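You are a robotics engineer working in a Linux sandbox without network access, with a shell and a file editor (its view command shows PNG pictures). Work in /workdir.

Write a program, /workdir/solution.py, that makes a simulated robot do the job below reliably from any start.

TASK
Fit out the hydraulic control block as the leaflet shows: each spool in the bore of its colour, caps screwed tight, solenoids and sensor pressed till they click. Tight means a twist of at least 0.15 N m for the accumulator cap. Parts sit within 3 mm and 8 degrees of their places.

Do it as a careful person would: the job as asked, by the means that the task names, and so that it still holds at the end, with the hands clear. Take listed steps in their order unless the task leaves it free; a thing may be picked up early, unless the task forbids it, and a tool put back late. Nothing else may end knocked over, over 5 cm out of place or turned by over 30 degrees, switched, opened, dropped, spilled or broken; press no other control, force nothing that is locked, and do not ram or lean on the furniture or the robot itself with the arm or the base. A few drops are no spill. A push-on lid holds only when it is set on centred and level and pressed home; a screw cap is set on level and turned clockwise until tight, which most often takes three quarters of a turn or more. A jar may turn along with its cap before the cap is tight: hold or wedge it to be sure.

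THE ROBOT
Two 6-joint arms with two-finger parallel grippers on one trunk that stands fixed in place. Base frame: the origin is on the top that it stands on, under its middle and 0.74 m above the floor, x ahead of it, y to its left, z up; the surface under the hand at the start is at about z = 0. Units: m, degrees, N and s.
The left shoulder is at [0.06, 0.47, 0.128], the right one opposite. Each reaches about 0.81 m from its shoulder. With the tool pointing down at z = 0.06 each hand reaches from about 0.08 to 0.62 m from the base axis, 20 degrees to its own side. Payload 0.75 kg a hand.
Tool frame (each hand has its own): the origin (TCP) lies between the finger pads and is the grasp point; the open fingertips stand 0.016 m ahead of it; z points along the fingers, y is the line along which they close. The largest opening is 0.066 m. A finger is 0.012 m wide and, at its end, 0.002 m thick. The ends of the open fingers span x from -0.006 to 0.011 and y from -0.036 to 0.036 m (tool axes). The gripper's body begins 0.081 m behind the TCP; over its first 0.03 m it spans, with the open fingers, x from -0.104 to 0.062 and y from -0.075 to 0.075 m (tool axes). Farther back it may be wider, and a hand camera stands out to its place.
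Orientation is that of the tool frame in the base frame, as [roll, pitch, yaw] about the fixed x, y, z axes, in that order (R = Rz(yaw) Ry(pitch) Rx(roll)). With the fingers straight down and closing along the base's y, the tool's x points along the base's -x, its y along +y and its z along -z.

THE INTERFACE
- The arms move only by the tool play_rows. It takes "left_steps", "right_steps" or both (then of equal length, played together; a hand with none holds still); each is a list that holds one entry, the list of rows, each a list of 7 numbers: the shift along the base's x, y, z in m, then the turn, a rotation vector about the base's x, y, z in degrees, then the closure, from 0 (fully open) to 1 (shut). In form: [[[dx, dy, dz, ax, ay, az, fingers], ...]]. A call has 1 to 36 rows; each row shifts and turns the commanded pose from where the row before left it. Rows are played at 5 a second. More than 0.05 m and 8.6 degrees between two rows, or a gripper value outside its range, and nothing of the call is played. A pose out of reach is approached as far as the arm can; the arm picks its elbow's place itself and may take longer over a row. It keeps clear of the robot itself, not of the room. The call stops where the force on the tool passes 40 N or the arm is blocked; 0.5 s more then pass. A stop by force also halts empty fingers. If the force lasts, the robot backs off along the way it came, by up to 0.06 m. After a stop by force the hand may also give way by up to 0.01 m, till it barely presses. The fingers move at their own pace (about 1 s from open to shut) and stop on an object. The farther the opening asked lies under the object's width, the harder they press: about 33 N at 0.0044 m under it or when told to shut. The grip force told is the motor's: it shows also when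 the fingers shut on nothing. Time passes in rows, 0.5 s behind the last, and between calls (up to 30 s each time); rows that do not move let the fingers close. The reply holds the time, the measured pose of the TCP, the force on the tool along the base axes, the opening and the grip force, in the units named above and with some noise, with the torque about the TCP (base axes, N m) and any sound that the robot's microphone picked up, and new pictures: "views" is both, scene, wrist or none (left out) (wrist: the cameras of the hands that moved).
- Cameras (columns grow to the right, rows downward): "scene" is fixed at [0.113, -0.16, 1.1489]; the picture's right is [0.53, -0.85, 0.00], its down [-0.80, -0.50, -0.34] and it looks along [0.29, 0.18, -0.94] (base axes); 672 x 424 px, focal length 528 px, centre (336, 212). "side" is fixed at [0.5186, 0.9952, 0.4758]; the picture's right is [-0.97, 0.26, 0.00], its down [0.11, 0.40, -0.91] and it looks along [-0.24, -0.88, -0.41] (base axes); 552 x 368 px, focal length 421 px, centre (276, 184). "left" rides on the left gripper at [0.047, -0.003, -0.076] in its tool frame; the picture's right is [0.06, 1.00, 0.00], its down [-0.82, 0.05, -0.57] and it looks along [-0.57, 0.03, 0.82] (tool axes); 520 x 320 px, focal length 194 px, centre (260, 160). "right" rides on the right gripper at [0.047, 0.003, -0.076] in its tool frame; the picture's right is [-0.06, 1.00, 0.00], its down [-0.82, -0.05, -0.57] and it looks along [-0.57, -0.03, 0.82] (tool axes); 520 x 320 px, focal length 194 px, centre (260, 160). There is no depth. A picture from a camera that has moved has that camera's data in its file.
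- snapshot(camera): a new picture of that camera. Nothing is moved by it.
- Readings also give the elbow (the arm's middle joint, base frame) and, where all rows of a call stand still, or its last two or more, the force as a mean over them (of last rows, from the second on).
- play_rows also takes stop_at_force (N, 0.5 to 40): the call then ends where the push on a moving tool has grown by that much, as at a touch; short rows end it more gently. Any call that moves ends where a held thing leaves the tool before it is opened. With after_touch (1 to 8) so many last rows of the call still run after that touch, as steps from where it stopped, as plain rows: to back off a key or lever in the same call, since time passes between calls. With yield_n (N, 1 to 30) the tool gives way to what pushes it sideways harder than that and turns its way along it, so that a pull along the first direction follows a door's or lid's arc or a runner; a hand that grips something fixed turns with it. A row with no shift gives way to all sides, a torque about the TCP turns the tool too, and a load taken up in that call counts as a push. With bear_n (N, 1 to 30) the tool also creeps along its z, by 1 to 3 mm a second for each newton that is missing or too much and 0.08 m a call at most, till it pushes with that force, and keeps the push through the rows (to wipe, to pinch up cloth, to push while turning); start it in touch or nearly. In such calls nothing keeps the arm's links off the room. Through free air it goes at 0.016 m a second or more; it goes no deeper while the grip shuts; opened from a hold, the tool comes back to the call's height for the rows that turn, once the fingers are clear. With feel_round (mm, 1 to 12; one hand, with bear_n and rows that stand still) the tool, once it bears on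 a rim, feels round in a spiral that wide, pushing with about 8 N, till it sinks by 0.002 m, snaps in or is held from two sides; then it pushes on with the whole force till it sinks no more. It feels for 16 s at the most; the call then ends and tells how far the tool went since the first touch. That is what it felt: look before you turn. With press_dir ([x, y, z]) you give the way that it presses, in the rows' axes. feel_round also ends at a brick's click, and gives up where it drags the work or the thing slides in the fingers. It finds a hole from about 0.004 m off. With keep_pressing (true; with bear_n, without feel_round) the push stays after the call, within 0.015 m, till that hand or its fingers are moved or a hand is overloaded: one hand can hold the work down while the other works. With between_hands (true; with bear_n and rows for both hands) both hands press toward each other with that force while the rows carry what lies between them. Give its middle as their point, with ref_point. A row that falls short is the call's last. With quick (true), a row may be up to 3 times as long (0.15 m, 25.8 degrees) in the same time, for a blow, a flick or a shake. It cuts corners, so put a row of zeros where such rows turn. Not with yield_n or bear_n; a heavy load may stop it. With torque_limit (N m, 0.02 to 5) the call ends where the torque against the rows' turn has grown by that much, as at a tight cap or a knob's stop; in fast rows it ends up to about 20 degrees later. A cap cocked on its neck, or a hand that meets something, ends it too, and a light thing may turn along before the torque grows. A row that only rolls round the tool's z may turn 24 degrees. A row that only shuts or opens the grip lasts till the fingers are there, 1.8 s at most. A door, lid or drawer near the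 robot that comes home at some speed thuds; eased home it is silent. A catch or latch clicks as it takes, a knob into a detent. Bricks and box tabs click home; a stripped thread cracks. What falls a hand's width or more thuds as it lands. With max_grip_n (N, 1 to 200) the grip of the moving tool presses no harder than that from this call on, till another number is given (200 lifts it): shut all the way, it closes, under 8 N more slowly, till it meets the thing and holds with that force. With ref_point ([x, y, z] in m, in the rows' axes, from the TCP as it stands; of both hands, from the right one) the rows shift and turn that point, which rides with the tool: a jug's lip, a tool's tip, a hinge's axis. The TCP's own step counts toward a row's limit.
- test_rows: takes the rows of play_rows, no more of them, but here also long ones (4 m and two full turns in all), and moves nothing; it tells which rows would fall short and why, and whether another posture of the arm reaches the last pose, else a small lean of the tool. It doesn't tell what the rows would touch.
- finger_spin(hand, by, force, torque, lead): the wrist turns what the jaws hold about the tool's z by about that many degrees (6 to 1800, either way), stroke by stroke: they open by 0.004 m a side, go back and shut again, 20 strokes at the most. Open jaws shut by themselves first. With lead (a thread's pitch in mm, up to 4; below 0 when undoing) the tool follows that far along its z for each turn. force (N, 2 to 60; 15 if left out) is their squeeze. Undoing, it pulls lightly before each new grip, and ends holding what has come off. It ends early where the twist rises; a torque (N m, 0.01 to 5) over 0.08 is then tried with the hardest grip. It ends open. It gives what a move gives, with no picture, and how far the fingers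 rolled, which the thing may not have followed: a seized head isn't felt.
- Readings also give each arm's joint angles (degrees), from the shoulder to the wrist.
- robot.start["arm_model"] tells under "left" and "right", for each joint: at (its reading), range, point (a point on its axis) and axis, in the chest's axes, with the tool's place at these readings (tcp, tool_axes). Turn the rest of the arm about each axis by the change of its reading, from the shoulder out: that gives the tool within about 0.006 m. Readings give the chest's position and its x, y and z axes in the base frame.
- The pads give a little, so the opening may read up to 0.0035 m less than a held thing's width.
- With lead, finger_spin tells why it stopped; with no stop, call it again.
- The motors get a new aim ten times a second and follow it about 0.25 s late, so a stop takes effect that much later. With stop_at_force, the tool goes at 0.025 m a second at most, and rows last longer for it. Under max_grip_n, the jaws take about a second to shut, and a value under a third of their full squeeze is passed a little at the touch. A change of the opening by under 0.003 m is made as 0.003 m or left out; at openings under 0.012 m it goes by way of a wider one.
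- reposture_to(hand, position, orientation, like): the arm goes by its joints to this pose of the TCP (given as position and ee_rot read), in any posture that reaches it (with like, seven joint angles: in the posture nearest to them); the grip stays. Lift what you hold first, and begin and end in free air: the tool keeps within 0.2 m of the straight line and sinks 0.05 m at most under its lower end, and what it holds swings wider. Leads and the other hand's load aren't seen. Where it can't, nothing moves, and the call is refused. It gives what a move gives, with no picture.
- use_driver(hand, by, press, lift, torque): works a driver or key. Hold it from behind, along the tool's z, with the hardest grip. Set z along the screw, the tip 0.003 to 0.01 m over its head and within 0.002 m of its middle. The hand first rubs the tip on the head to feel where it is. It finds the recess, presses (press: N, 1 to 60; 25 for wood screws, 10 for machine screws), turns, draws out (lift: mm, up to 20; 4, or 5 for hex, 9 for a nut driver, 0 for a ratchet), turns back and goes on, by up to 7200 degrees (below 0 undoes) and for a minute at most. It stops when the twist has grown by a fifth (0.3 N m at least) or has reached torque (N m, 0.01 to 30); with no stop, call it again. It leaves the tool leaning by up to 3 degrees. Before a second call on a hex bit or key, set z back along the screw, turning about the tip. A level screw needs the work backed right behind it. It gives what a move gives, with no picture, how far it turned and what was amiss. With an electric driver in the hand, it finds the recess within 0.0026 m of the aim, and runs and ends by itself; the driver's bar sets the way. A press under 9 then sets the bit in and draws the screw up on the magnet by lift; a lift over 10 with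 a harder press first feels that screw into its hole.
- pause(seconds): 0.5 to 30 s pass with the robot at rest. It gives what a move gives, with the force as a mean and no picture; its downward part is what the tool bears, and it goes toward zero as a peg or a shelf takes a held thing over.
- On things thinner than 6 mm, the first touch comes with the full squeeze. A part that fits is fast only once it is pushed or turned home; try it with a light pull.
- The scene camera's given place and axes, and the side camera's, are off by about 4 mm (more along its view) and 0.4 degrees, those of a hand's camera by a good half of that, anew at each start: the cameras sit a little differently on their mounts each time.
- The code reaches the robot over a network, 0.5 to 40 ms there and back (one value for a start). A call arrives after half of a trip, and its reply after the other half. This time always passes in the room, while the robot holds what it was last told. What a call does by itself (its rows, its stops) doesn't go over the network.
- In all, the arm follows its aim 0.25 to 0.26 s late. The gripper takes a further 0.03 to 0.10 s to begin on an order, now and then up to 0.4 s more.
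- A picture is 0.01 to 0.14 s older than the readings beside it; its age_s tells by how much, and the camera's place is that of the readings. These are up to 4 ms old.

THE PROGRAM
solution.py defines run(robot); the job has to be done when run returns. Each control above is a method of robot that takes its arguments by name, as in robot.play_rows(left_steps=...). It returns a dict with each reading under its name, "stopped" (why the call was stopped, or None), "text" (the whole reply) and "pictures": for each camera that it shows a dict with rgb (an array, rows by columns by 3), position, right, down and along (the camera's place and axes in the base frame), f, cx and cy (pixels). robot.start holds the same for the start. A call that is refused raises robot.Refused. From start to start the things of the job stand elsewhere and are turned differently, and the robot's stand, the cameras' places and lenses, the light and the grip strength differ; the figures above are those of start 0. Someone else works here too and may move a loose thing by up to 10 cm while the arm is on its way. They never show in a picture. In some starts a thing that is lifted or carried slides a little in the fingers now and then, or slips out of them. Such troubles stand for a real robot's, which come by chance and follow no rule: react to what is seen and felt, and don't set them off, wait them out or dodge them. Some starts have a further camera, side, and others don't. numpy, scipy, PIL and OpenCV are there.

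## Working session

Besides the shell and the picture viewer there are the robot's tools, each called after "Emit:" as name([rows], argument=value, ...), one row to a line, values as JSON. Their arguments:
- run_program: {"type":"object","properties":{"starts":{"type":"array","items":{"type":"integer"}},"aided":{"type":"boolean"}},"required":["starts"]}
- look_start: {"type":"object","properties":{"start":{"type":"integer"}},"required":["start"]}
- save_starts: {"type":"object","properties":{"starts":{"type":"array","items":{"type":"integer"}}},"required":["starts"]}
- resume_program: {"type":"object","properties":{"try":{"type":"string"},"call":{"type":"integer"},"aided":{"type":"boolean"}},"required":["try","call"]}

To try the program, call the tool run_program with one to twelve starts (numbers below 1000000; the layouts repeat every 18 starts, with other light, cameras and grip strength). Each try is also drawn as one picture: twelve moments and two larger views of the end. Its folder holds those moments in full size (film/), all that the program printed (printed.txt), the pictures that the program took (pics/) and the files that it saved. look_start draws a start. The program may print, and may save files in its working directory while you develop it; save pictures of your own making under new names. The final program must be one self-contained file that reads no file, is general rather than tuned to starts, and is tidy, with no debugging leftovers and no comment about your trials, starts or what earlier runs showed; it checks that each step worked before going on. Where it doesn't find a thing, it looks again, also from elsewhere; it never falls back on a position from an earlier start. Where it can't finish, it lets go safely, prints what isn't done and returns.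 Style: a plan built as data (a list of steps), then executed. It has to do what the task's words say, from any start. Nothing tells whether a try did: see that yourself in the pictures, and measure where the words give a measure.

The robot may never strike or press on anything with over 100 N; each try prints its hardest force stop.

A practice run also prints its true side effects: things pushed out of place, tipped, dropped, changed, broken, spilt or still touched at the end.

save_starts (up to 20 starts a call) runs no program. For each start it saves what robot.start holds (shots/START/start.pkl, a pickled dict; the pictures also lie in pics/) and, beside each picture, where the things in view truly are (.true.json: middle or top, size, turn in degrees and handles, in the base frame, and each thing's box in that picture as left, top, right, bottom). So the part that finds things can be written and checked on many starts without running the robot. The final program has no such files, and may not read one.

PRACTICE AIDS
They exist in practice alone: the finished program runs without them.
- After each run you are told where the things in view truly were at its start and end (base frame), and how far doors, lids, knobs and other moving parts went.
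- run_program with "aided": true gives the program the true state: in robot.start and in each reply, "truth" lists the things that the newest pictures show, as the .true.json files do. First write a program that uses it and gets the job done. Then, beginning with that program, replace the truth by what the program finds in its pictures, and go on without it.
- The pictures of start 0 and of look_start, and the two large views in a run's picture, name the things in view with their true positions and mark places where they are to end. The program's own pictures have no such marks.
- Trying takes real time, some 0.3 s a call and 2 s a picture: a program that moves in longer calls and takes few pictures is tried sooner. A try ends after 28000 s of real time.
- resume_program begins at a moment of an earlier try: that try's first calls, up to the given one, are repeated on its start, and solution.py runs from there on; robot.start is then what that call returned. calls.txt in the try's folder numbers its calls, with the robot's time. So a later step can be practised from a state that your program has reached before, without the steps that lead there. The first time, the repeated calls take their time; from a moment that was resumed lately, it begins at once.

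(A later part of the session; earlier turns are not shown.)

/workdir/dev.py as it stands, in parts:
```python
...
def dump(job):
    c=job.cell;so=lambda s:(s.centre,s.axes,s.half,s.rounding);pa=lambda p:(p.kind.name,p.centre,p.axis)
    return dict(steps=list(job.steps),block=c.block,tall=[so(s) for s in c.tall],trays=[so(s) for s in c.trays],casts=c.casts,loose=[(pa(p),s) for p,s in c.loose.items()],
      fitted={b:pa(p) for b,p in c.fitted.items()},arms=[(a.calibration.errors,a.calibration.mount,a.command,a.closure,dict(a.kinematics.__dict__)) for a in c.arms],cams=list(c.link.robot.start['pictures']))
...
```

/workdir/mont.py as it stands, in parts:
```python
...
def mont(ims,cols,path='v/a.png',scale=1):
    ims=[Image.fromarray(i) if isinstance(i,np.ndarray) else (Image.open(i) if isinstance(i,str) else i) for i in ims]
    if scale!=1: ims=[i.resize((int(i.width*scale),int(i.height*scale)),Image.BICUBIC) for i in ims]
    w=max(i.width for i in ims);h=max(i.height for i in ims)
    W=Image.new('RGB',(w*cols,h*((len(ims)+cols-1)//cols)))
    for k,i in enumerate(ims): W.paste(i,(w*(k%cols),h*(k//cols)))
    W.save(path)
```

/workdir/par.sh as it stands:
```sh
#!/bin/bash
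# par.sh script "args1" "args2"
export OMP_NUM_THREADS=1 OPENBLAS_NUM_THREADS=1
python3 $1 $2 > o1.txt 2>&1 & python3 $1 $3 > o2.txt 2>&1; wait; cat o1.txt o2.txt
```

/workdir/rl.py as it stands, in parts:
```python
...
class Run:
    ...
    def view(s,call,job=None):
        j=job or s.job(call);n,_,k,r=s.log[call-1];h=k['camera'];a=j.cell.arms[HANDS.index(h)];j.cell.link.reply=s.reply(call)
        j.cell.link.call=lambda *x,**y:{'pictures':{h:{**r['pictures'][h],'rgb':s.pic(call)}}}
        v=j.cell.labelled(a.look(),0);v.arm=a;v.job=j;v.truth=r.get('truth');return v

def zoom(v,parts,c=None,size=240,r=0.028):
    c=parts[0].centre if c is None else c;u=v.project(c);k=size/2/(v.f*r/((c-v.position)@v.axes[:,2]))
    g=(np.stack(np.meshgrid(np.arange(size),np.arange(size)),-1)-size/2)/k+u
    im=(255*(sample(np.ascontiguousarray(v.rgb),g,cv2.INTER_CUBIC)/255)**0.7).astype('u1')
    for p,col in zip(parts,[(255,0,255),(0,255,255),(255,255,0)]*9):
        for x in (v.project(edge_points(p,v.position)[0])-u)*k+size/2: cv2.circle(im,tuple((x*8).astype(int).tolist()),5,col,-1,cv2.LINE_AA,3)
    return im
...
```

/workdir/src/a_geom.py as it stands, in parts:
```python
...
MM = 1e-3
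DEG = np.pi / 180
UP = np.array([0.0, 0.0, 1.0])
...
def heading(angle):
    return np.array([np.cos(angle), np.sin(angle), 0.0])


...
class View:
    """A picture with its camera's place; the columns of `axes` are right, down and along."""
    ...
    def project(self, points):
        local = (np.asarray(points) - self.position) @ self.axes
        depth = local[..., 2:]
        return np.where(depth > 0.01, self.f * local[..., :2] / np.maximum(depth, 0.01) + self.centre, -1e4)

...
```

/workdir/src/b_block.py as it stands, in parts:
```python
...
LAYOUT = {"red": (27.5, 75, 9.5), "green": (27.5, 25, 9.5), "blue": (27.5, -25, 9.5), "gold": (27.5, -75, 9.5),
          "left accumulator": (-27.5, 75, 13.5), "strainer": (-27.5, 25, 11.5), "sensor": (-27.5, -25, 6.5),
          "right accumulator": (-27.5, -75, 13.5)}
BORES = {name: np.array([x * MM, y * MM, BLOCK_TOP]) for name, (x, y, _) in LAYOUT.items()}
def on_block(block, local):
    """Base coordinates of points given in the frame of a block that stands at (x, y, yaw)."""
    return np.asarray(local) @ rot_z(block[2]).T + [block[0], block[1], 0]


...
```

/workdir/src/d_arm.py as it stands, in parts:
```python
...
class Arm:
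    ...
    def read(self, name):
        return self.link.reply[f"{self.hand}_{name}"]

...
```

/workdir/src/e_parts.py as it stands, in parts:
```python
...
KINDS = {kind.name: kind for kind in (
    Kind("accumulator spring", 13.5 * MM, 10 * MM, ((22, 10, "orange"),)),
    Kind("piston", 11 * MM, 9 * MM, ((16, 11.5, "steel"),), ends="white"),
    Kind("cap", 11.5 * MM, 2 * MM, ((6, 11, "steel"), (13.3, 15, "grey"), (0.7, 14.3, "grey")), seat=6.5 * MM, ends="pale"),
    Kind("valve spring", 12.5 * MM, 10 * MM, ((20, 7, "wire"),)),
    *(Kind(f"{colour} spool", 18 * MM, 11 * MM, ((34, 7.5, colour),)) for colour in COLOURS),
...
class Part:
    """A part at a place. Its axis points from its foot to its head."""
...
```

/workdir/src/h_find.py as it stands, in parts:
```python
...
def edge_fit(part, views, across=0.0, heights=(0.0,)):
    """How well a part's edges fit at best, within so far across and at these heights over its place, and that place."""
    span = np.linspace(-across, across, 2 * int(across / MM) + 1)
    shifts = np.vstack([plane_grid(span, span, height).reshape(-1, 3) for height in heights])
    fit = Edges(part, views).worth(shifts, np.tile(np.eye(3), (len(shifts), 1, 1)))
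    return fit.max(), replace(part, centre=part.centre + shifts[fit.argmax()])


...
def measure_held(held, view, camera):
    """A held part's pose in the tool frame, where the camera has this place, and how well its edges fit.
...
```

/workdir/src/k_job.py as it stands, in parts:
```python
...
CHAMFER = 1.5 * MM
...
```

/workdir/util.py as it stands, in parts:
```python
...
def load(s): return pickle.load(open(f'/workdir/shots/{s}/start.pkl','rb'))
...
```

```bash
cd /workdir && cat > t1.py <<'E'
exec(open('rl.py').read())
C=[c for f in sorted(glob.glob('/tmp/held_*.pkl')) for c in pickle.load(open(f,'rb'))]
def V(c): 
    d={k:v for k,v in c['view'].items() if k in View.__dataclass_fields__};return replace(View(**d),position=c['cam'][0],axes=c['cam'][1])
def PP(c,w): return Part(KINDS[c['kind']],*c[w])
E
cp t1.py t_held3.py; cat >> t1.py <<'E'
ims=[]
S=[c for c in C if np.linalg.norm(c['meas'][0]-c['prior'][0])>1.8*MM or (c['true'] is not None and np.hypot(*(c['R']@(c['meas'][0]-c['true']))[:2])>2.3*MM and c['tilt']<90)]
for c in S[:27]:
    v=V(c);a,b=PP(c,'prior'),PP(c,'meas');im=zoom(v,[a,b],None,170,0.03)
    if c['true'] is not None: cv2.circle(im,tuple(((v.project(c['true'])-v.project(a.centre))*170/2/(v.f*0.03/((a.centre-v.position)@v.axes[:,2]))+85).round().astype(int).tolist()),2,(255,0,0),-1)
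    cv2.putText(im,'%s:%d f%d/%d t%s'%(c['name'][9:],c['call'],edge_fit(a,[v],MM)[0],c['fit'],c['tilt']),(2,12),0,0.4,(255,255,0));ims.append(im)
print(len(S));mont(ims,9)
E
python3 t1.py
```

```text
23
```

View /workdir/v/a.png

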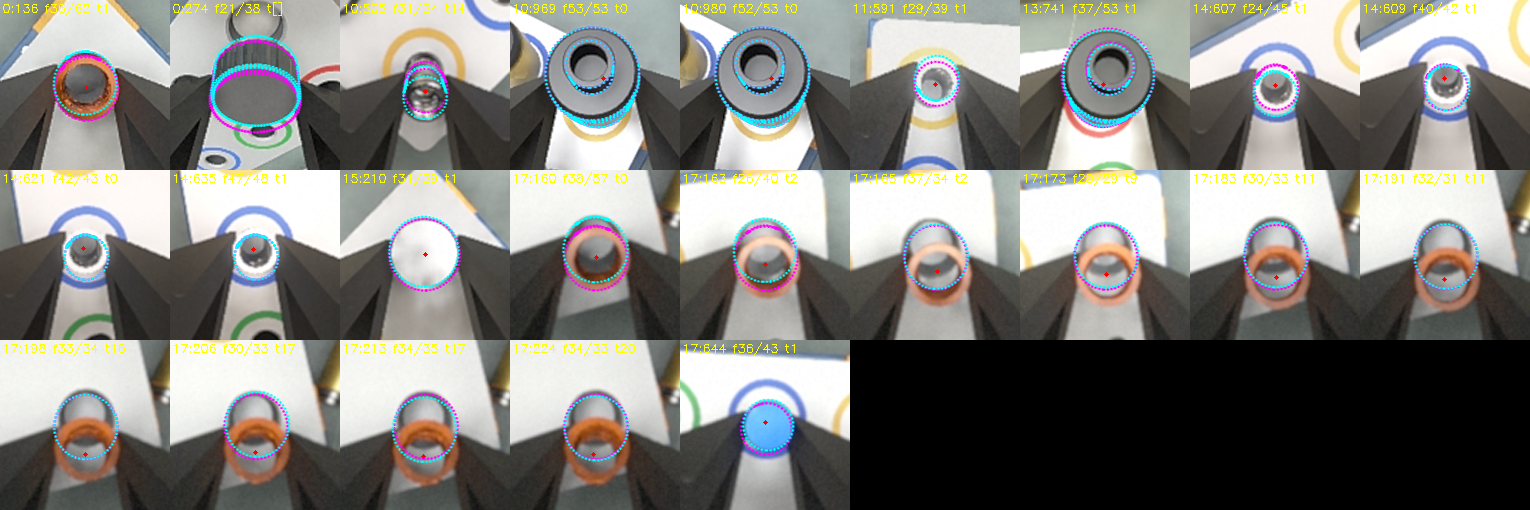

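```bash
cd /workdir && cat > t1.py <<'E'
exec(open('t_held3.py').read())
blocks={n:Run(n).job(9999).cell.block for n in {c['name'] for c in C}}
def hide_rims(view, block,th):
    mask=np.uint8(view.free)
    ring=np.array([heading(a) for a in np.arange(0,360,10)*DEG])
    for name,(*_,mouth) in LAYOUT.items():
        for spots in (mouth*MM*ring,(mouth*MM-CHAMFER)*ring-UP*CHAMFER):
            cv2.polylines(mask,[view.project(on_block(block,BORES[name]+spots)).round().astype(np.int32)],True,0,th)
    return replace(view,free=mask>0)
part=int(sys.argv[1]);out=[]
for i,c in enumerate(C):
    if i%2!=part: continue
    d={k:v for k,v in c['view'].items() if k in View.__dataclass_fields__};v=View(**d)
    out.append((i,[(lambda p:(p[0].centre,p[0].axis,p[1]))(measure_held(PP(c,'prior'),hide_rims(v,blocks[c['name']],th),c['cam'])) for th in (2,3)]))
pickle.dump(out,open(f'/tmp/m{part}.pkl','wb'))
E
time ./par.sh t1.py 0 1; cat > t2.py <<'E'
exec(open('t_held3.py').read())
np.set_printoptions(precision=1)
for i,m in pickle.load(open('/tmp/m0.pkl','rb'))+pickle.load(open('/tmp/m1.pkl','rb')):
    for n,x in enumerate(m): C[i]['m%d'%n]=x
W=['prior','meas']+['m%d'%n for n in range(len(m))]
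for k in ('accumulator spring','piston','valve spring','spool','solenoid','strainer'):
    S=[c for c in C if k in c['kind'] and c['true'] is not None and c['first'] and c['tilt']<90]
    for w in W:
        E=np.array([c['R']@(c[w][0]-c['true']) for c in S])*1e3
        print(k,len(S),w,'lateral rms %.2f'%np.sqrt((E[:,:2]**2).sum(1).mean()),'worst',np.sort(np.hypot(*E[:,:2].T))[-4:],'z %.1f+-%.1f'%(E[:,2].mean(),E[:,2].std()))
for c in C:
    if (c['name'][9:],c['call']) in(('0',274),('10',505),('14',607),('17',160)): print(c['name'],c['call'],c['tilt'],[(c[w][0]*1e3,round(np.degrees(np.arccos((c['R']@c[w][1])[2])))) for w in W],c['true'] is not None and c['true']*1e3)
E
python3 t2.py
```

```text
accumulator spring 25 prior lateral rms 0.82 worst [1.2 1.2 1.2 1.7] z 0.5+-0.6
accumulator spring 25 meas lateral rms 1.20 worst [1.4 2.1 2.4 4. ] z 0.2+-0.8
accumulator spring 25 m0 lateral rms 0.77 worst [1.  1.1 1.3 2. ] z 0.3+-0.5
accumulator spring 25 m1 lateral rms 0.80 worst [1.  1.1 1.3 2.1] z 0.3+-0.5
piston 24 prior lateral rms 0.65 worst [0.9 1.  1.1 1.2] z -1.0+-0.6
piston 24 meas lateral rms 0.96 worst [1.2 1.7 2.  2. ] z -1.4+-0.7
piston 24 m0 lateral rms 0.71 worst [0.9 0.9 1.  1.8] z -1.5+-0.7
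piston 24 m1 lateral rms 0.73 worst [0.9 1.  1.  1.7] z -1.4+-0.6
valve spring 48 prior lateral rms 0.78 worst [1.2 1.3 1.6 2.3] z -0.1+-1.0
valve spring 48 meas lateral rms 0.90 worst [1.7 1.9 1.9 2.4] z -0.3+-1.1
valve spring 48 m0 lateral rms 1.50 worst [2.6 2.9 3.1 6. ] z -0.2+-1.2
valve spring 48 m1 lateral rms 1.54 worst [2.4 2.5 2.9 6. ] z -0.1+-1.2
spool 48 prior lateral rms 0.79 worst [1.1 1.6 1.7 2. ] z -0.6+-0.9
spool 48 meas lateral rms 0.84 worst [1.6 1.7 1.7 2. ] z -0.8+-1.0
spool 48 m0 lateral rms 1.11 worst [1.6 1.7 1.8 4.9] z -0.8+-1.0
spool 48 m1 lateral rms 1.55 worst [1.9 4.8 5.7 5.7] z -0.6+-1.4
solenoid 38 prior lateral rms 0.87 worst [1.5 1.5 1.9 2.1] z -0.8+-0.7
solenoid 38 meas lateral rms 0.91 worst [1.8 1.9 1.9 2. ] z -1.8+-0.8
solenoid 38 m0 lateral rms 0.91 worst [1.8 1.9 1.9 2. ] z -1.8+-0.8
solenoid 38 m1 lateral rms 0.90 worst [1.9 1.9 2.  2. ] z -1.8+-0.8
strainer 11 prior lateral rms 0.75 worst [0.7 0.9 1.2 1.5] z 0.3+-0.7
strainer 11 meas lateral rms 0.83 worst [1.  1.1 1.1 1.6] z 0.1+-0.6
strainer 11 m0 lateral rms 0.79 worst [1.1 1.1 1.1 1.2] z 0.2+-0.6
strainer 11 m1 lateral rms 0.76 worst [0.9 0.9 1.1 1.4] z 0.2+-0.7
024_start0 274 [] [(array([ 4.8, -0. , 17.5]), 0), (array([ 5.8,  0.2, 20.3]), 1), (array([ 5.8,  0.2, 20.3]), 1), (array([ 5.8,  0.2, 20.3]), 1)] False
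024_start10 505 14 [(array([ 2.6, -0. , 19. ]), 0), (array([ 0.9, -0.1, 18. ]), 2), (array([ 3.7,  0.5, 19.7]), 1), (array([ 3.4,  0.4, 19.8]), 0)] [ 2.3 -0.  14.4]
024_start14 607 1 [(array([ 1.5,  0. , 18.5]), 1), (array([-0.9, -0.1, 18.4]), 0), (array([-0.7,  0. , 18.1]), 1), (array([-0.7,  0.2, 17.9]), 1)] [ 1.8  0.1 18.1]
024_start17 160 0 [(array([ 0.2,  0. , 18.9]), 0), (array([ 3.4, -0.3, 19.1]), 2), (array([ 0.1,  0.3, 19. ]), 0), (array([ 0.4,  0.5, 18.8]), 0)] [-0.7  0.6 19.3]
real	3m6.074s
user	4m58.900s
sys	1m4.399s
```

```bash
cd /workdir && cat > t_ent.py <<'E'
import sys,glob,re,collections
tot=collections.Counter();bad=collections.Counter()
for f in sorted(glob.glob(f'runs/{sys.argv[1]}_start*/out.txt')):
    step=None;att=[];L=open(f).read().splitlines()+['0 == (0,0,0)']
    for l in L:
        w=l.split()
        if len(w)<2: continue
        if w[1]=='==':
            if step and step[0]=='put in' and att:
                k=step[1].split()[-1] if 'spool' in step[1] else step[1];tot[k]+=1
                n=[a for a in att if a]
                if len(n)>1 or any(len(a)>4 for a in n):
                    bad[k]+=len(n)>1;print(f[5:-8],c0,step[1:],arm,' || '.join(' '.join('%s:%s'%x for x in a) for a in n)[:330])
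            step=eval(l[l.index('('):l.index(')')+1]);att=[];c0=w[0]
        if w[1]=='plan' and w[2]!='None': arm=w[2][2]+' '+re.findall(r'\]\), (\S+),',l.replace('np.float64',''))[0]
        if w[1] in('held','enter'): att.append([])
        if w[1]=='down': att[-1].append((w[2][:-2],','.join('%.1f'%float(x) for x in l[l.index('[')+1:l.index(']')].split())))
print(tot,bad)
E
python3 t_ent.py 024
```

```text
024_start0 610 ('gold spool', 'gold') r -10.0 5:-0.2,0.1,-1.4 5:0.1,0.3,-2.0 5:0.1,0.2,-2.8 || 5:-0.1,-0.3,-2.9 5:-0.3,-0.4,-7.8 11:-0.7,-0.6,-7.6 11:-0.8,-0.5,-5.9 11:-0.5,-0.7,-12.8
024_start10 926 ('solenoid', 'gold') r -38.0 7:1.2,-0.3,-2.5 7:1.9,0.4,-2.5 7:2.5,1.5,-2.7 || 7:-0.1,0.8,-2.5 7:0.7,1.6,-2.7 7:2.1,2.2,-2.5 || 7:-2.1,-0.1,-3.4 7:-2.5,0.9,-4.8 7:-2.6,1.1,-8.9
024_start11 655 ('blue spool', 'blue') l -20.0 5:-1.2,0.7,-2.1 5:-0.9,0.2,-0.5 5:-0.4,-0.4,-3.9 11:-0.7,-0.4,-9.1 11:-0.5,-0.1,-15.6
024_start11 865 ('solenoid', 'gold') r -60.0 7:0.4,0.3,-3.4 7:-0.3,0.6,-4.3 7:-0.4,0.6,-4.3 || 7:-0.0,0.1,-3.9 7:-0.5,0.6,-4.3 7:-0.7,0.4,-4.4 || 7:1.9,-1.7,-2.3 7:2.4,-0.9,-2.0 7:2.4,-0.6,-1.9 || 7:-1.0,0.8,-4.5 7:-1.0,0.5,-4.7 7:-1.1,0.5,-4.8 || 7:2.5,2.0,-2.3 7:2.8,2.3,-2.3 7:3.4,3.3,-2.3 || 7:-1.2,-0.3,-4.4 7:-1.4,0.1,-8.3
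024_start12 124 ('accumulator spring', 'left accumulator') l -10.0 5:0.8,0.3,-1.9 5:0.8,0.1,-2.2 5:0.7,0.5,-7.0 10:0.4,1.2,-7.7 10:0.3,2.0,-9.1
024_start12 554 ('red spool', 'red') l -10.0 5:0.4,-0.1,-2.4 5:0.7,-0.8,-2.4 5:1.0,-1.0,-2.0 || 5:0.0,0.2,-1.8 5:-0.1,0.1,-3.5 11:-0.6,0.2,-11.8
024_start12 619 ('blue spool', 'blue') r -10.0 5:-0.3,0.6,-3.1 5:-0.1,0.8,-2.8 5:-0.3,0.6,-3.0 || 5:-0.4,-0.6,-4.6 11:-0.7,-0.5,-9.7
024_start14 172 ('piston', 'left accumulator') l -20.0 5:1.3,-0.9,0.4 5:0.8,-1.4,-1.6 5:0.8,-1.4,-1.6 || 5:0.3,0.9,-4.2 8:0.5,0.9,-9.8
024_start14 534 ('valve spring', 'blue') l -20.0 5:0.3,0.7,-0.2 5:0.7,0.3,-0.3 5:1.5,-0.6,1.5 || 5:-1.2,0.9,0.6 5:-1.5,2.4,-3.0 5:-1.4,2.6,-3.5 10:-1.4,3.0,-4.9 10:-0.9,3.0,-8.2 10:-0.9,2.8,-7.0 || 5:0.5,2.0,-3.5 10:0.4,1.8,-6.4 10:-0.1,2.0,-10.1
024_start14 742 ('blue spool', 'blue') l -20.0 5:0.9,0.6,-2.8 5:0.6,0.5,-3.8 11:0.3,0.9,-4.8 11:-0.3,1.4,-8.6 11:-0.0,1.5,-14.5
024_start15 519 ('blue spool', 'blue') l -20.0 5:0.5,0.2,-0.2 5:-0.4,0.1,-2.8 5:-0.1,0.1,-4.6 11:-0.0,0.1,-4.2 11:-0.2,0.2,-11.1
024_start16 516 ('red spool', 'red') r -20.0 5:0.0,-0.1,-2.1 5:-0.1,-0.4,-2.2 5:-0.5,-0.2,-1.6 || 5:0.4,0.5,3.1 5:-0.5,-0.5,-1.4 5:-0.9,-1.1,-6.8 11:-1.0,-1.2,-9.2 11:-0.5,-1.2,-10.6
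024_start17 146 ('accumulator spring', 'right accumulator') l -20.0 5:0.4,-1.5,-1.2 5:-0.1,-2.8,-1.7 5:-0.2,-3.1,-1.9 || 5:-0.0,0.2,-0.6 5:-0.2,0.1,-0.5 5:0.2,-1.1,-1.5 || 5:-2.4,-0.3,0.6 5:-1.8,0.1,-0.8 5:-0.3,-0.5,-1.0 || 5:2.2,-2.0,0.9 5:3.1,-1.3,-2.1 5:4.7,-1.8,-2.6 || 5:-0.5,-2.3,-0.5 5:0.7,-2.7,-1.5 5:1.2,-2.3,-1.6 || 5:0.4,1.2,-1.2 5:1.0,0.5,-1.7 5:1.5,-0.2,-2.1 || 5:-2.6,0.1,-1.1 5:-0.8,
024_start17 765 ('solenoid', 'blue') r -60.0 7:0.8,1.4,-2.2 7:1.1,1.7,-2.2 7:1.3,1.6,-2.1 || 7:0.3,1.3,-2.0 7:0.8,1.6,-2.0 7:0.8,1.9,-2.2 || 7:-1.6,1.1,-2.2 7:-1.1,1.3,-2.1 7:-0.3,2.1,-2.3 || 7:3.1,1.2,6.2 7:3.7,1.6,6.1 7:5.0,2.5,6.2 || 7:0.2,-0.2,-2.6 7:0.4,0.2,-2.2 7:1.2,1.1,-2.4 || 7:0.2,2.2,-2.5 7:0.5,2.3,-2.5 7:0.7,2.2,-2.5 || 7:-3.4,2.0,6.2 7:-2.0,2.4,6.0 7:0.1,3.0,6
024_start8 428 ('valve spring', 'green') r -38.0 5:0.3,-0.3,0.4 5:0.3,-0.3,-0.0 5:0.4,-0.2,-0.2 || 5:0.3,1.0,1.2 5:0.3,0.9,1.0 5:0.3,0.8,0.8 || 5:2.2,-0.7,1.1 5:2.2,-0.6,1.1 5:1.5,-0.6,0.2 || 5:-1.2,1.2,0.8 5:-1.2,1.0,0.5 5:-0.9,0.9,0.0 || 5:1.8,1.5,0.7 5:1.9,1.7,0.8 5:1.9,1.9,0.8 || 5:-1.4,-1.9,-6.0 8:-1.4,-1.9,-7.3
024_start8 583 ('red spool', 'red') r -20.0 5:0.4,-0.1,-0.2 5:0.2,-0.4,-0.4 5:-0.0,-0.5,-0.5 || 5:-0.3,-0.8,-0.8 5:-0.3,-1.1,-4.2 11:-0.4,-1.4,-8.1 11:-0.3,-1.4,-9.2 11:-0.3,-1.6,-14.4
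024_start8 618 ('green spool', 'green') r 30.0 5:-0.6,0.6,-2.7 5:-0.1,0.8,-3.2 5:0.5,0.5,-6.8 11:0.4,0.4,-8.3 11:0.4,0.6,-10.7
024_start8 691 ('gold spool', 'gold') r -38.0 5:0.9,0.4,-0.1 5:0.9,0.5,-0.1 5:0.8,0.5,-0.1 || 5:0.8,0.2,-0.9 5:0.8,0.5,-1.0 5:0.8,0.6,-1.1 || 5:2.4,-0.7,-1.5 5:2.6,-0.6,-2.0 5:2.6,-0.5,-2.0 || 5:-1.1,0.9,-3.3 11:-1.1,0.7,-3.4 11:-1.7,-0.7,-13.1
024_start8 740 ('solenoid', 'red') r -45.0 7:-0.2,0.2,-3.0 7:-0.1,0.2,-3.0 7:-0.2,0.0,-3.1 || 7:-0.2,-0.4,-3.6 7:-0.2,-0.3,-3.6 7:-0.6,-0.4,-3.9 || 7:2.0,-0.9,-2.3 7:2.1,-0.8,-2.3 7:2.2,-0.6,-2.3 || 7:-0.9,0.6,-3.7 7:-0.9,0.6,-3.7 7:-1.0,0.5,-3.9 || 7:1.8,0.6,-2.3 7:1.8,0.8,-2.3 7:1.8,1.3,-2.2 || 7:-1.2,-0.7,-4.9 7:-1.4,-0.7,-8.3
024_start8 807 ('solenoid', 'green') r -45.0 7:-0.1,-0.3,-3.6 7:-0.1,-0.3,-3.5 7:-0.5,-0.6,-4.0 || 7:0.6,-0.3,-2.8 7:0.3,-0.3,-2.8 7:-0.4,-0.2,-3.6 || 7:2.2,-1.9,-1.9 7:2.1,-1.8,-1.9 7:2.2,-1.5,-1.7 || 7:-1.0,-0.0,-4.0 7:-0.9,-0.1,-4.0 7:-1.1,-0.3,-4.2 || 7:1.4,0.5,-2.0 7:1.4,0.6,-2.0 7:1.5,0.7,-2.0 || 7:-0.9,-1.1,-6.5
024_start9 717 ('gold spool', 'gold') r -10.0 5:0.7,-0.2,-1.4 5:0.4,-0.2,-1.8 5:0.0,-0.2,-2.1 || 5:-0.2,-0.3,-2.6 5:-0.3,-0.7,-6.4 11:-0.4,-0.8,-10.5
024_start9 786 ('solenoid', 'green') r -60.0 7:0.5,0.2,-3.3 7:-0.3,0.7,-3.9 7:-0.5,0.7,-4.0 || 7:-0.4,0.5,-7.6
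024_start9 827 ('solenoid', 'blue') r -60.0 7:-0.4,-0.2,-3.7 7:-0.6,-0.2,-3.9 7:-0.8,-0.3,-4.0 || 7:-0.9,-0.7,-7.7
Counter({'solenoid': 53, 'valve spring': 48, 'spool': 48, 'accumulator spring': 25, 'cap': 25, 'piston': 24, 'strainer': 11, 'sensor': 2}) Counter({'spool': 7, 'solenoid': 7, 'valve spring': 2, 'accumulator spring': 1, 'piston': 1})
```

```bash
cd /workdir && cat > t1.py <<'E'
exec(open('t_held3.py').read())
np.set_printoptions(precision=1)
import collections
G=collections.defaultdict(list)
for c in C:
    if c['true'] is None or not c['first'] or c['tilt']>=90: continue
    e=(c['prior'][0]-c['true'])*1e3;G[(int(c['name'][9:]),c['view']['hand'])].append(np.r_[(c['R']@e),e[1],np.cross(c['R'][:,1],UP)@(c['R']@e)])
for k in sorted(G):
    E=np.array(G[k]);print(k,len(E),'base mean',E[:,:3].mean(0),'sd',E[:,:3].std(0),' tool (across,along) mean',E[:,3:].mean(0),'sd',E[:,3:].std(0))
E
python3 t1.py; grep -h " cal " runs/024_start*/out.txt | cut -c1-200
```

```text
(0, 'left') 13 base mean [-0.3  0.   0.2] sd [0.5 0.4 0.8]  tool (across,along) mean [ 0.1 -0.1] sd [0.4 0.6]
(0, 'right') 3 base mean [-0.8  0.4  0.3] sd [0.4 0.2 0.4]  tool (across,along) mean [-0.3  0.8] sd [0.2 0.4]
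(2, 'left') 6 base mean [ 0.  -0.3 -0.6] sd [0.2 0.3 0.8]  tool (across,along) mean [-0.3  0.1] sd [0.2 0.3]
(2, 'right') 10 base mean [ 0.  -0.2 -0.3] sd [0.4 0.6 0.7]  tool (across,along) mean [ 0.1 -0.2] sd [0.3 0.7]
(8, 'left') 1 base mean [-0.6 -1.   0.5] sd [0. 0. 0.]  tool (across,along) mean [-0.  -1.2] sd [0. 0.]
(8, 'right') 15 base mean [-0.5 -0.7  0. ] sd [0.5 0.6 0.9]  tool (across,along) mean [-0.6 -0.2] sd [0.7 0.6]
(9, 'left') 7 base mean [-0.  -0.3 -0.1] sd [0.2 0.3 0.9]  tool (across,along) mean [-0.1  0.2] sd [0.3 0.3]
(9, 'right') 9 base mean [ 0.3 -0.2 -0.9] sd [0.4 0.4 1. ]  tool (across,along) mean [-0.2  0.2] sd [0.2 0.6]
(10, 'left') 17 base mean [-0.2  0.4 -0.8] sd [0.8 0.7 1.2]  tool (across,along) mean [ 0.2 -0.3] sd [0.3 1. ]
(10, 'right') 1 base mean [-2.  -0.7 -1.5] sd [0. 0. 0.]  tool (across,along) mean [-0.8  2. ] sd [0. 0.]
(11, 'left') 12 base mean [-0.3  0.  -0.3] sd [0.3 0.4 0.9]  tool (across,along) mean [ 0.3 -0.3] sd [0.3 0.2]
(11, 'right') 4 base mean [-0.4  0.2 -0.7] sd [0.4 0.2 0.8]  tool (across,along) mean [ 0.1 -0.3] sd [0.2 0.5]
(12, 'left') 7 base mean [ 0.4 -0.  -0.6] sd [0.4 0.3 0.7]  tool (across,along) mean [ 0.1 -0. ] sd [0.3 0.5]
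(12, 'right') 9 base mean [ 0.4 -0.2 -0.7] sd [0.5 0.5 1.1]  tool (across,along) mean [-0.1  0.2] sd [0.2 0.8]
(13, 'left') 16 base mean [ 0.1  0.3 -0.5] sd [0.5 0.4 0.7]  tool (across,along) mean [ 0.1 -0.2] sd [0.4 0.5]
(14, 'left') 6 base mean [-0.4  0.1 -0.5] sd [0.4 0.3 0.7]  tool (across,along) mean [ 0.  -0.3] sd [0.5 0.4]
(14, 'right') 8 base mean [-0.3  0.2 -0.8] sd [0.3 0.3 0.7]  tool (across,along) mean [ 0.1 -0.1] sd [0.3 0.4]
(15, 'left') 6 base mean [ 0.2 -0.1 -0. ] sd [0.3 0.2 0.9]  tool (across,along) mean [0.  0.1] sd [0.2 0.3]
(15, 'right') 10 base mean [ 0.   0.  -0.2] sd [0.2 0.3 0.7]  tool (across,along) mean [-0.1 -0.1] sd [0.2 0.3]
(16, 'right') 16 base mean [ 0.3 -0.3 -0.4] sd [0.3 0.3 0.9]  tool (across,along) mean [-0.2  0.2] sd [0.3 0.5]
(17, 'left') 13 base mean [-0.2  0.6  0. ] sd [0.5 0.4 0.9]  tool (across,along) mean [-0.1 -0.2] sd [0.6 0.7]
(17, 'right') 5 base mean [ 0.4  0.8 -0.4] sd [0.4 0.2 0.7]  tool (across,along) mean [-0.4  0.2] sd [0.6 0.6]
  55 cal [0.38 0.05 0.  ] 24 [0.99 1.97 2.03 1.39 1.46 2.35 2.63 1.34 1.27 1.39 2.17 1.62 1.49 1.26 1.28 1.43 2.21 1.17 0.98 1.23 1.54 1.64 0.76 2.14]
  56 cal [0.28 0.15 0.  ] 24 [1.71 1.88 0.66 1.17 1.28 1.96 1.53 1.65 2.47 2.1  2.6  1.43 2.21 1.62 1.29 1.75 1.22 1.06 1.26 1.21 1.17 1.44 1.26 2.13]
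  55 cal [0.38 0.   0.  ] 24 [0.88 1.13 2.34 0.69 0.88 1.01 2.37 1.34 1.2  1.   1.55 1.58 2.21 1.66 1.25 1.37 1.08 1.95 2.22 1.5  1.81 0.89 1.59 1.64]
  55 cal [ 0.33 -0.05 -0.  ] 24 [1.6  1.81 1.77 1.78 1.15 1.89 1.3  1.91 1.29 1.46 2.02 1.37 1.46 2.62 1.71 1.64 2.75 1.17 2.05 0.93 1.25 0.92 1.15 1.69]
  56 cal [0.38 0.1  0.  ] 24 [2.61 1.71 1.57 1.32 2.11 1.34 1.57 1.4  1.6  1.33 3.51 1.55 1.51 1.57 1.31 1.66 2.39 1.64 0.43 1.   1.37 1.13 1.34 1.91]
  55 cal [ 0.33 -0.05  0.  ] 24 [1.16 1.38 0.88 1.66 1.87 1.43 1.37 1.83 1.18 1.37 1.52 1.31 1.57 0.94 1.2  1.4  0.99 1.04 0.85 1.3  1.64 1.63 1.99 1.65]
  55 cal [ 0.33 -0.05  0.01] 24 [0.58 1.25 0.46 1.29 1.81 1.36 1.31 1.03 1.49 1.62 1.65 2.15 1.36 1.17 0.93 1.44 1.02 1.75 0.76 0.86 1.79 2.18 1.54 1.57]
  55 cal [ 0.37 -0.1   0.  ] 24 [1.47 1.51 1.87 1.36 1.93 1.68 1.76 2.74 1.89 2.05 1.66 4.29 1.38 1.75 0.73 1.86 1.18 2.08 2.08 1.96 1.47 1.56 1.99 2.08]
  55 cal [0.38 0.   0.  ] 24 [0.85 1.41 1.12 1.33 1.29 5.91 2.05 1.86 2.73 2.22 8.58 2.38 1.12 1.93 2.11 0.95 1.7  1.63 2.42 1.5  1.06 1.12 2.23 1.98]
  56 cal [ 0.33 -0.05 -0.  ] 24 [1.45 1.07 0.83 0.65 2.41 2.02 1.   1.16 0.67 1.43 0.98 1.54 1.77 1.85 1.56 1.03 1.67 1.86 1.62 0.9  1.17 1.19 1.33 1.95]
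  55 cal [ 0.38 -0.1   0.01] 24 [1.59 0.99 0.79 1.24 2.22 1.05 1.26 1.91 1.77 0.89 1.62 1.94 1.3  2.29 3.62 2.84 3.21 3.31 4.3  0.97 1.53 1.77 1.69 3.09]
  55 cal [ 0.34 -0.05  0.01] 24 [1.07 0.93 1.67 1.79 1.64 1.53 0.72 2.02 1.54 1.81 1.37 1.27 1.25 1.89 1.89 1.81 2.39 2.28 1.53 1.28 1.29 0.99 1.31 2.2 ]
```

```bash
cd /workdir && ls && wc -l src/*.py
```

```text
base0.py
build.py
cal0.py
cams003.pkl
dev.py
dev_base.py
e10.py
e11.py
e12.py
e13.py
e6.py
e8.py
e9.py
ed.py
exp_base.py
fit1.py
fit2.py
fit3.py
hull.npy
kin.py
lib.py
lint.py
mech.py
mont.py
o1.txt
o2.txt
par.sh
pics
rect.py
rl.py
runs
sfm.py
shots
so.sh
solution.py
src
start0
t1.py
t2.py
t_base.py
t_block.py
t_cal.py
t_col.py
t_dbg.py
t_ent.py
t_find.py
t_find2.py
t_fr.py
t_fric.py
t_furn.py
t_held.py
t_held2.py
t_held3.py
t_lag.py
t_lag2.py
t_map.py
t_model.py
t_plan.py
t_plan0.py
t_plan2.py
t_recal.py
t_set.py
t_shape.py
t_tab.py
t_top.py
util.py
v
x1.py
x2.py
x3.py
   145 src/a_geom.py
   122 src/b_block.py
   126 src/c_calib.py
    99 src/c_space.py
   265 src/d_arm.py
   135 src/e_parts.py
    65 src/f_colour.py
    77 src/g_bench.py
   323 src/h_find.py
   193 src/i_plan.py
   203 src/j_cell.py
   382 src/k_job.py
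  2135 total
```

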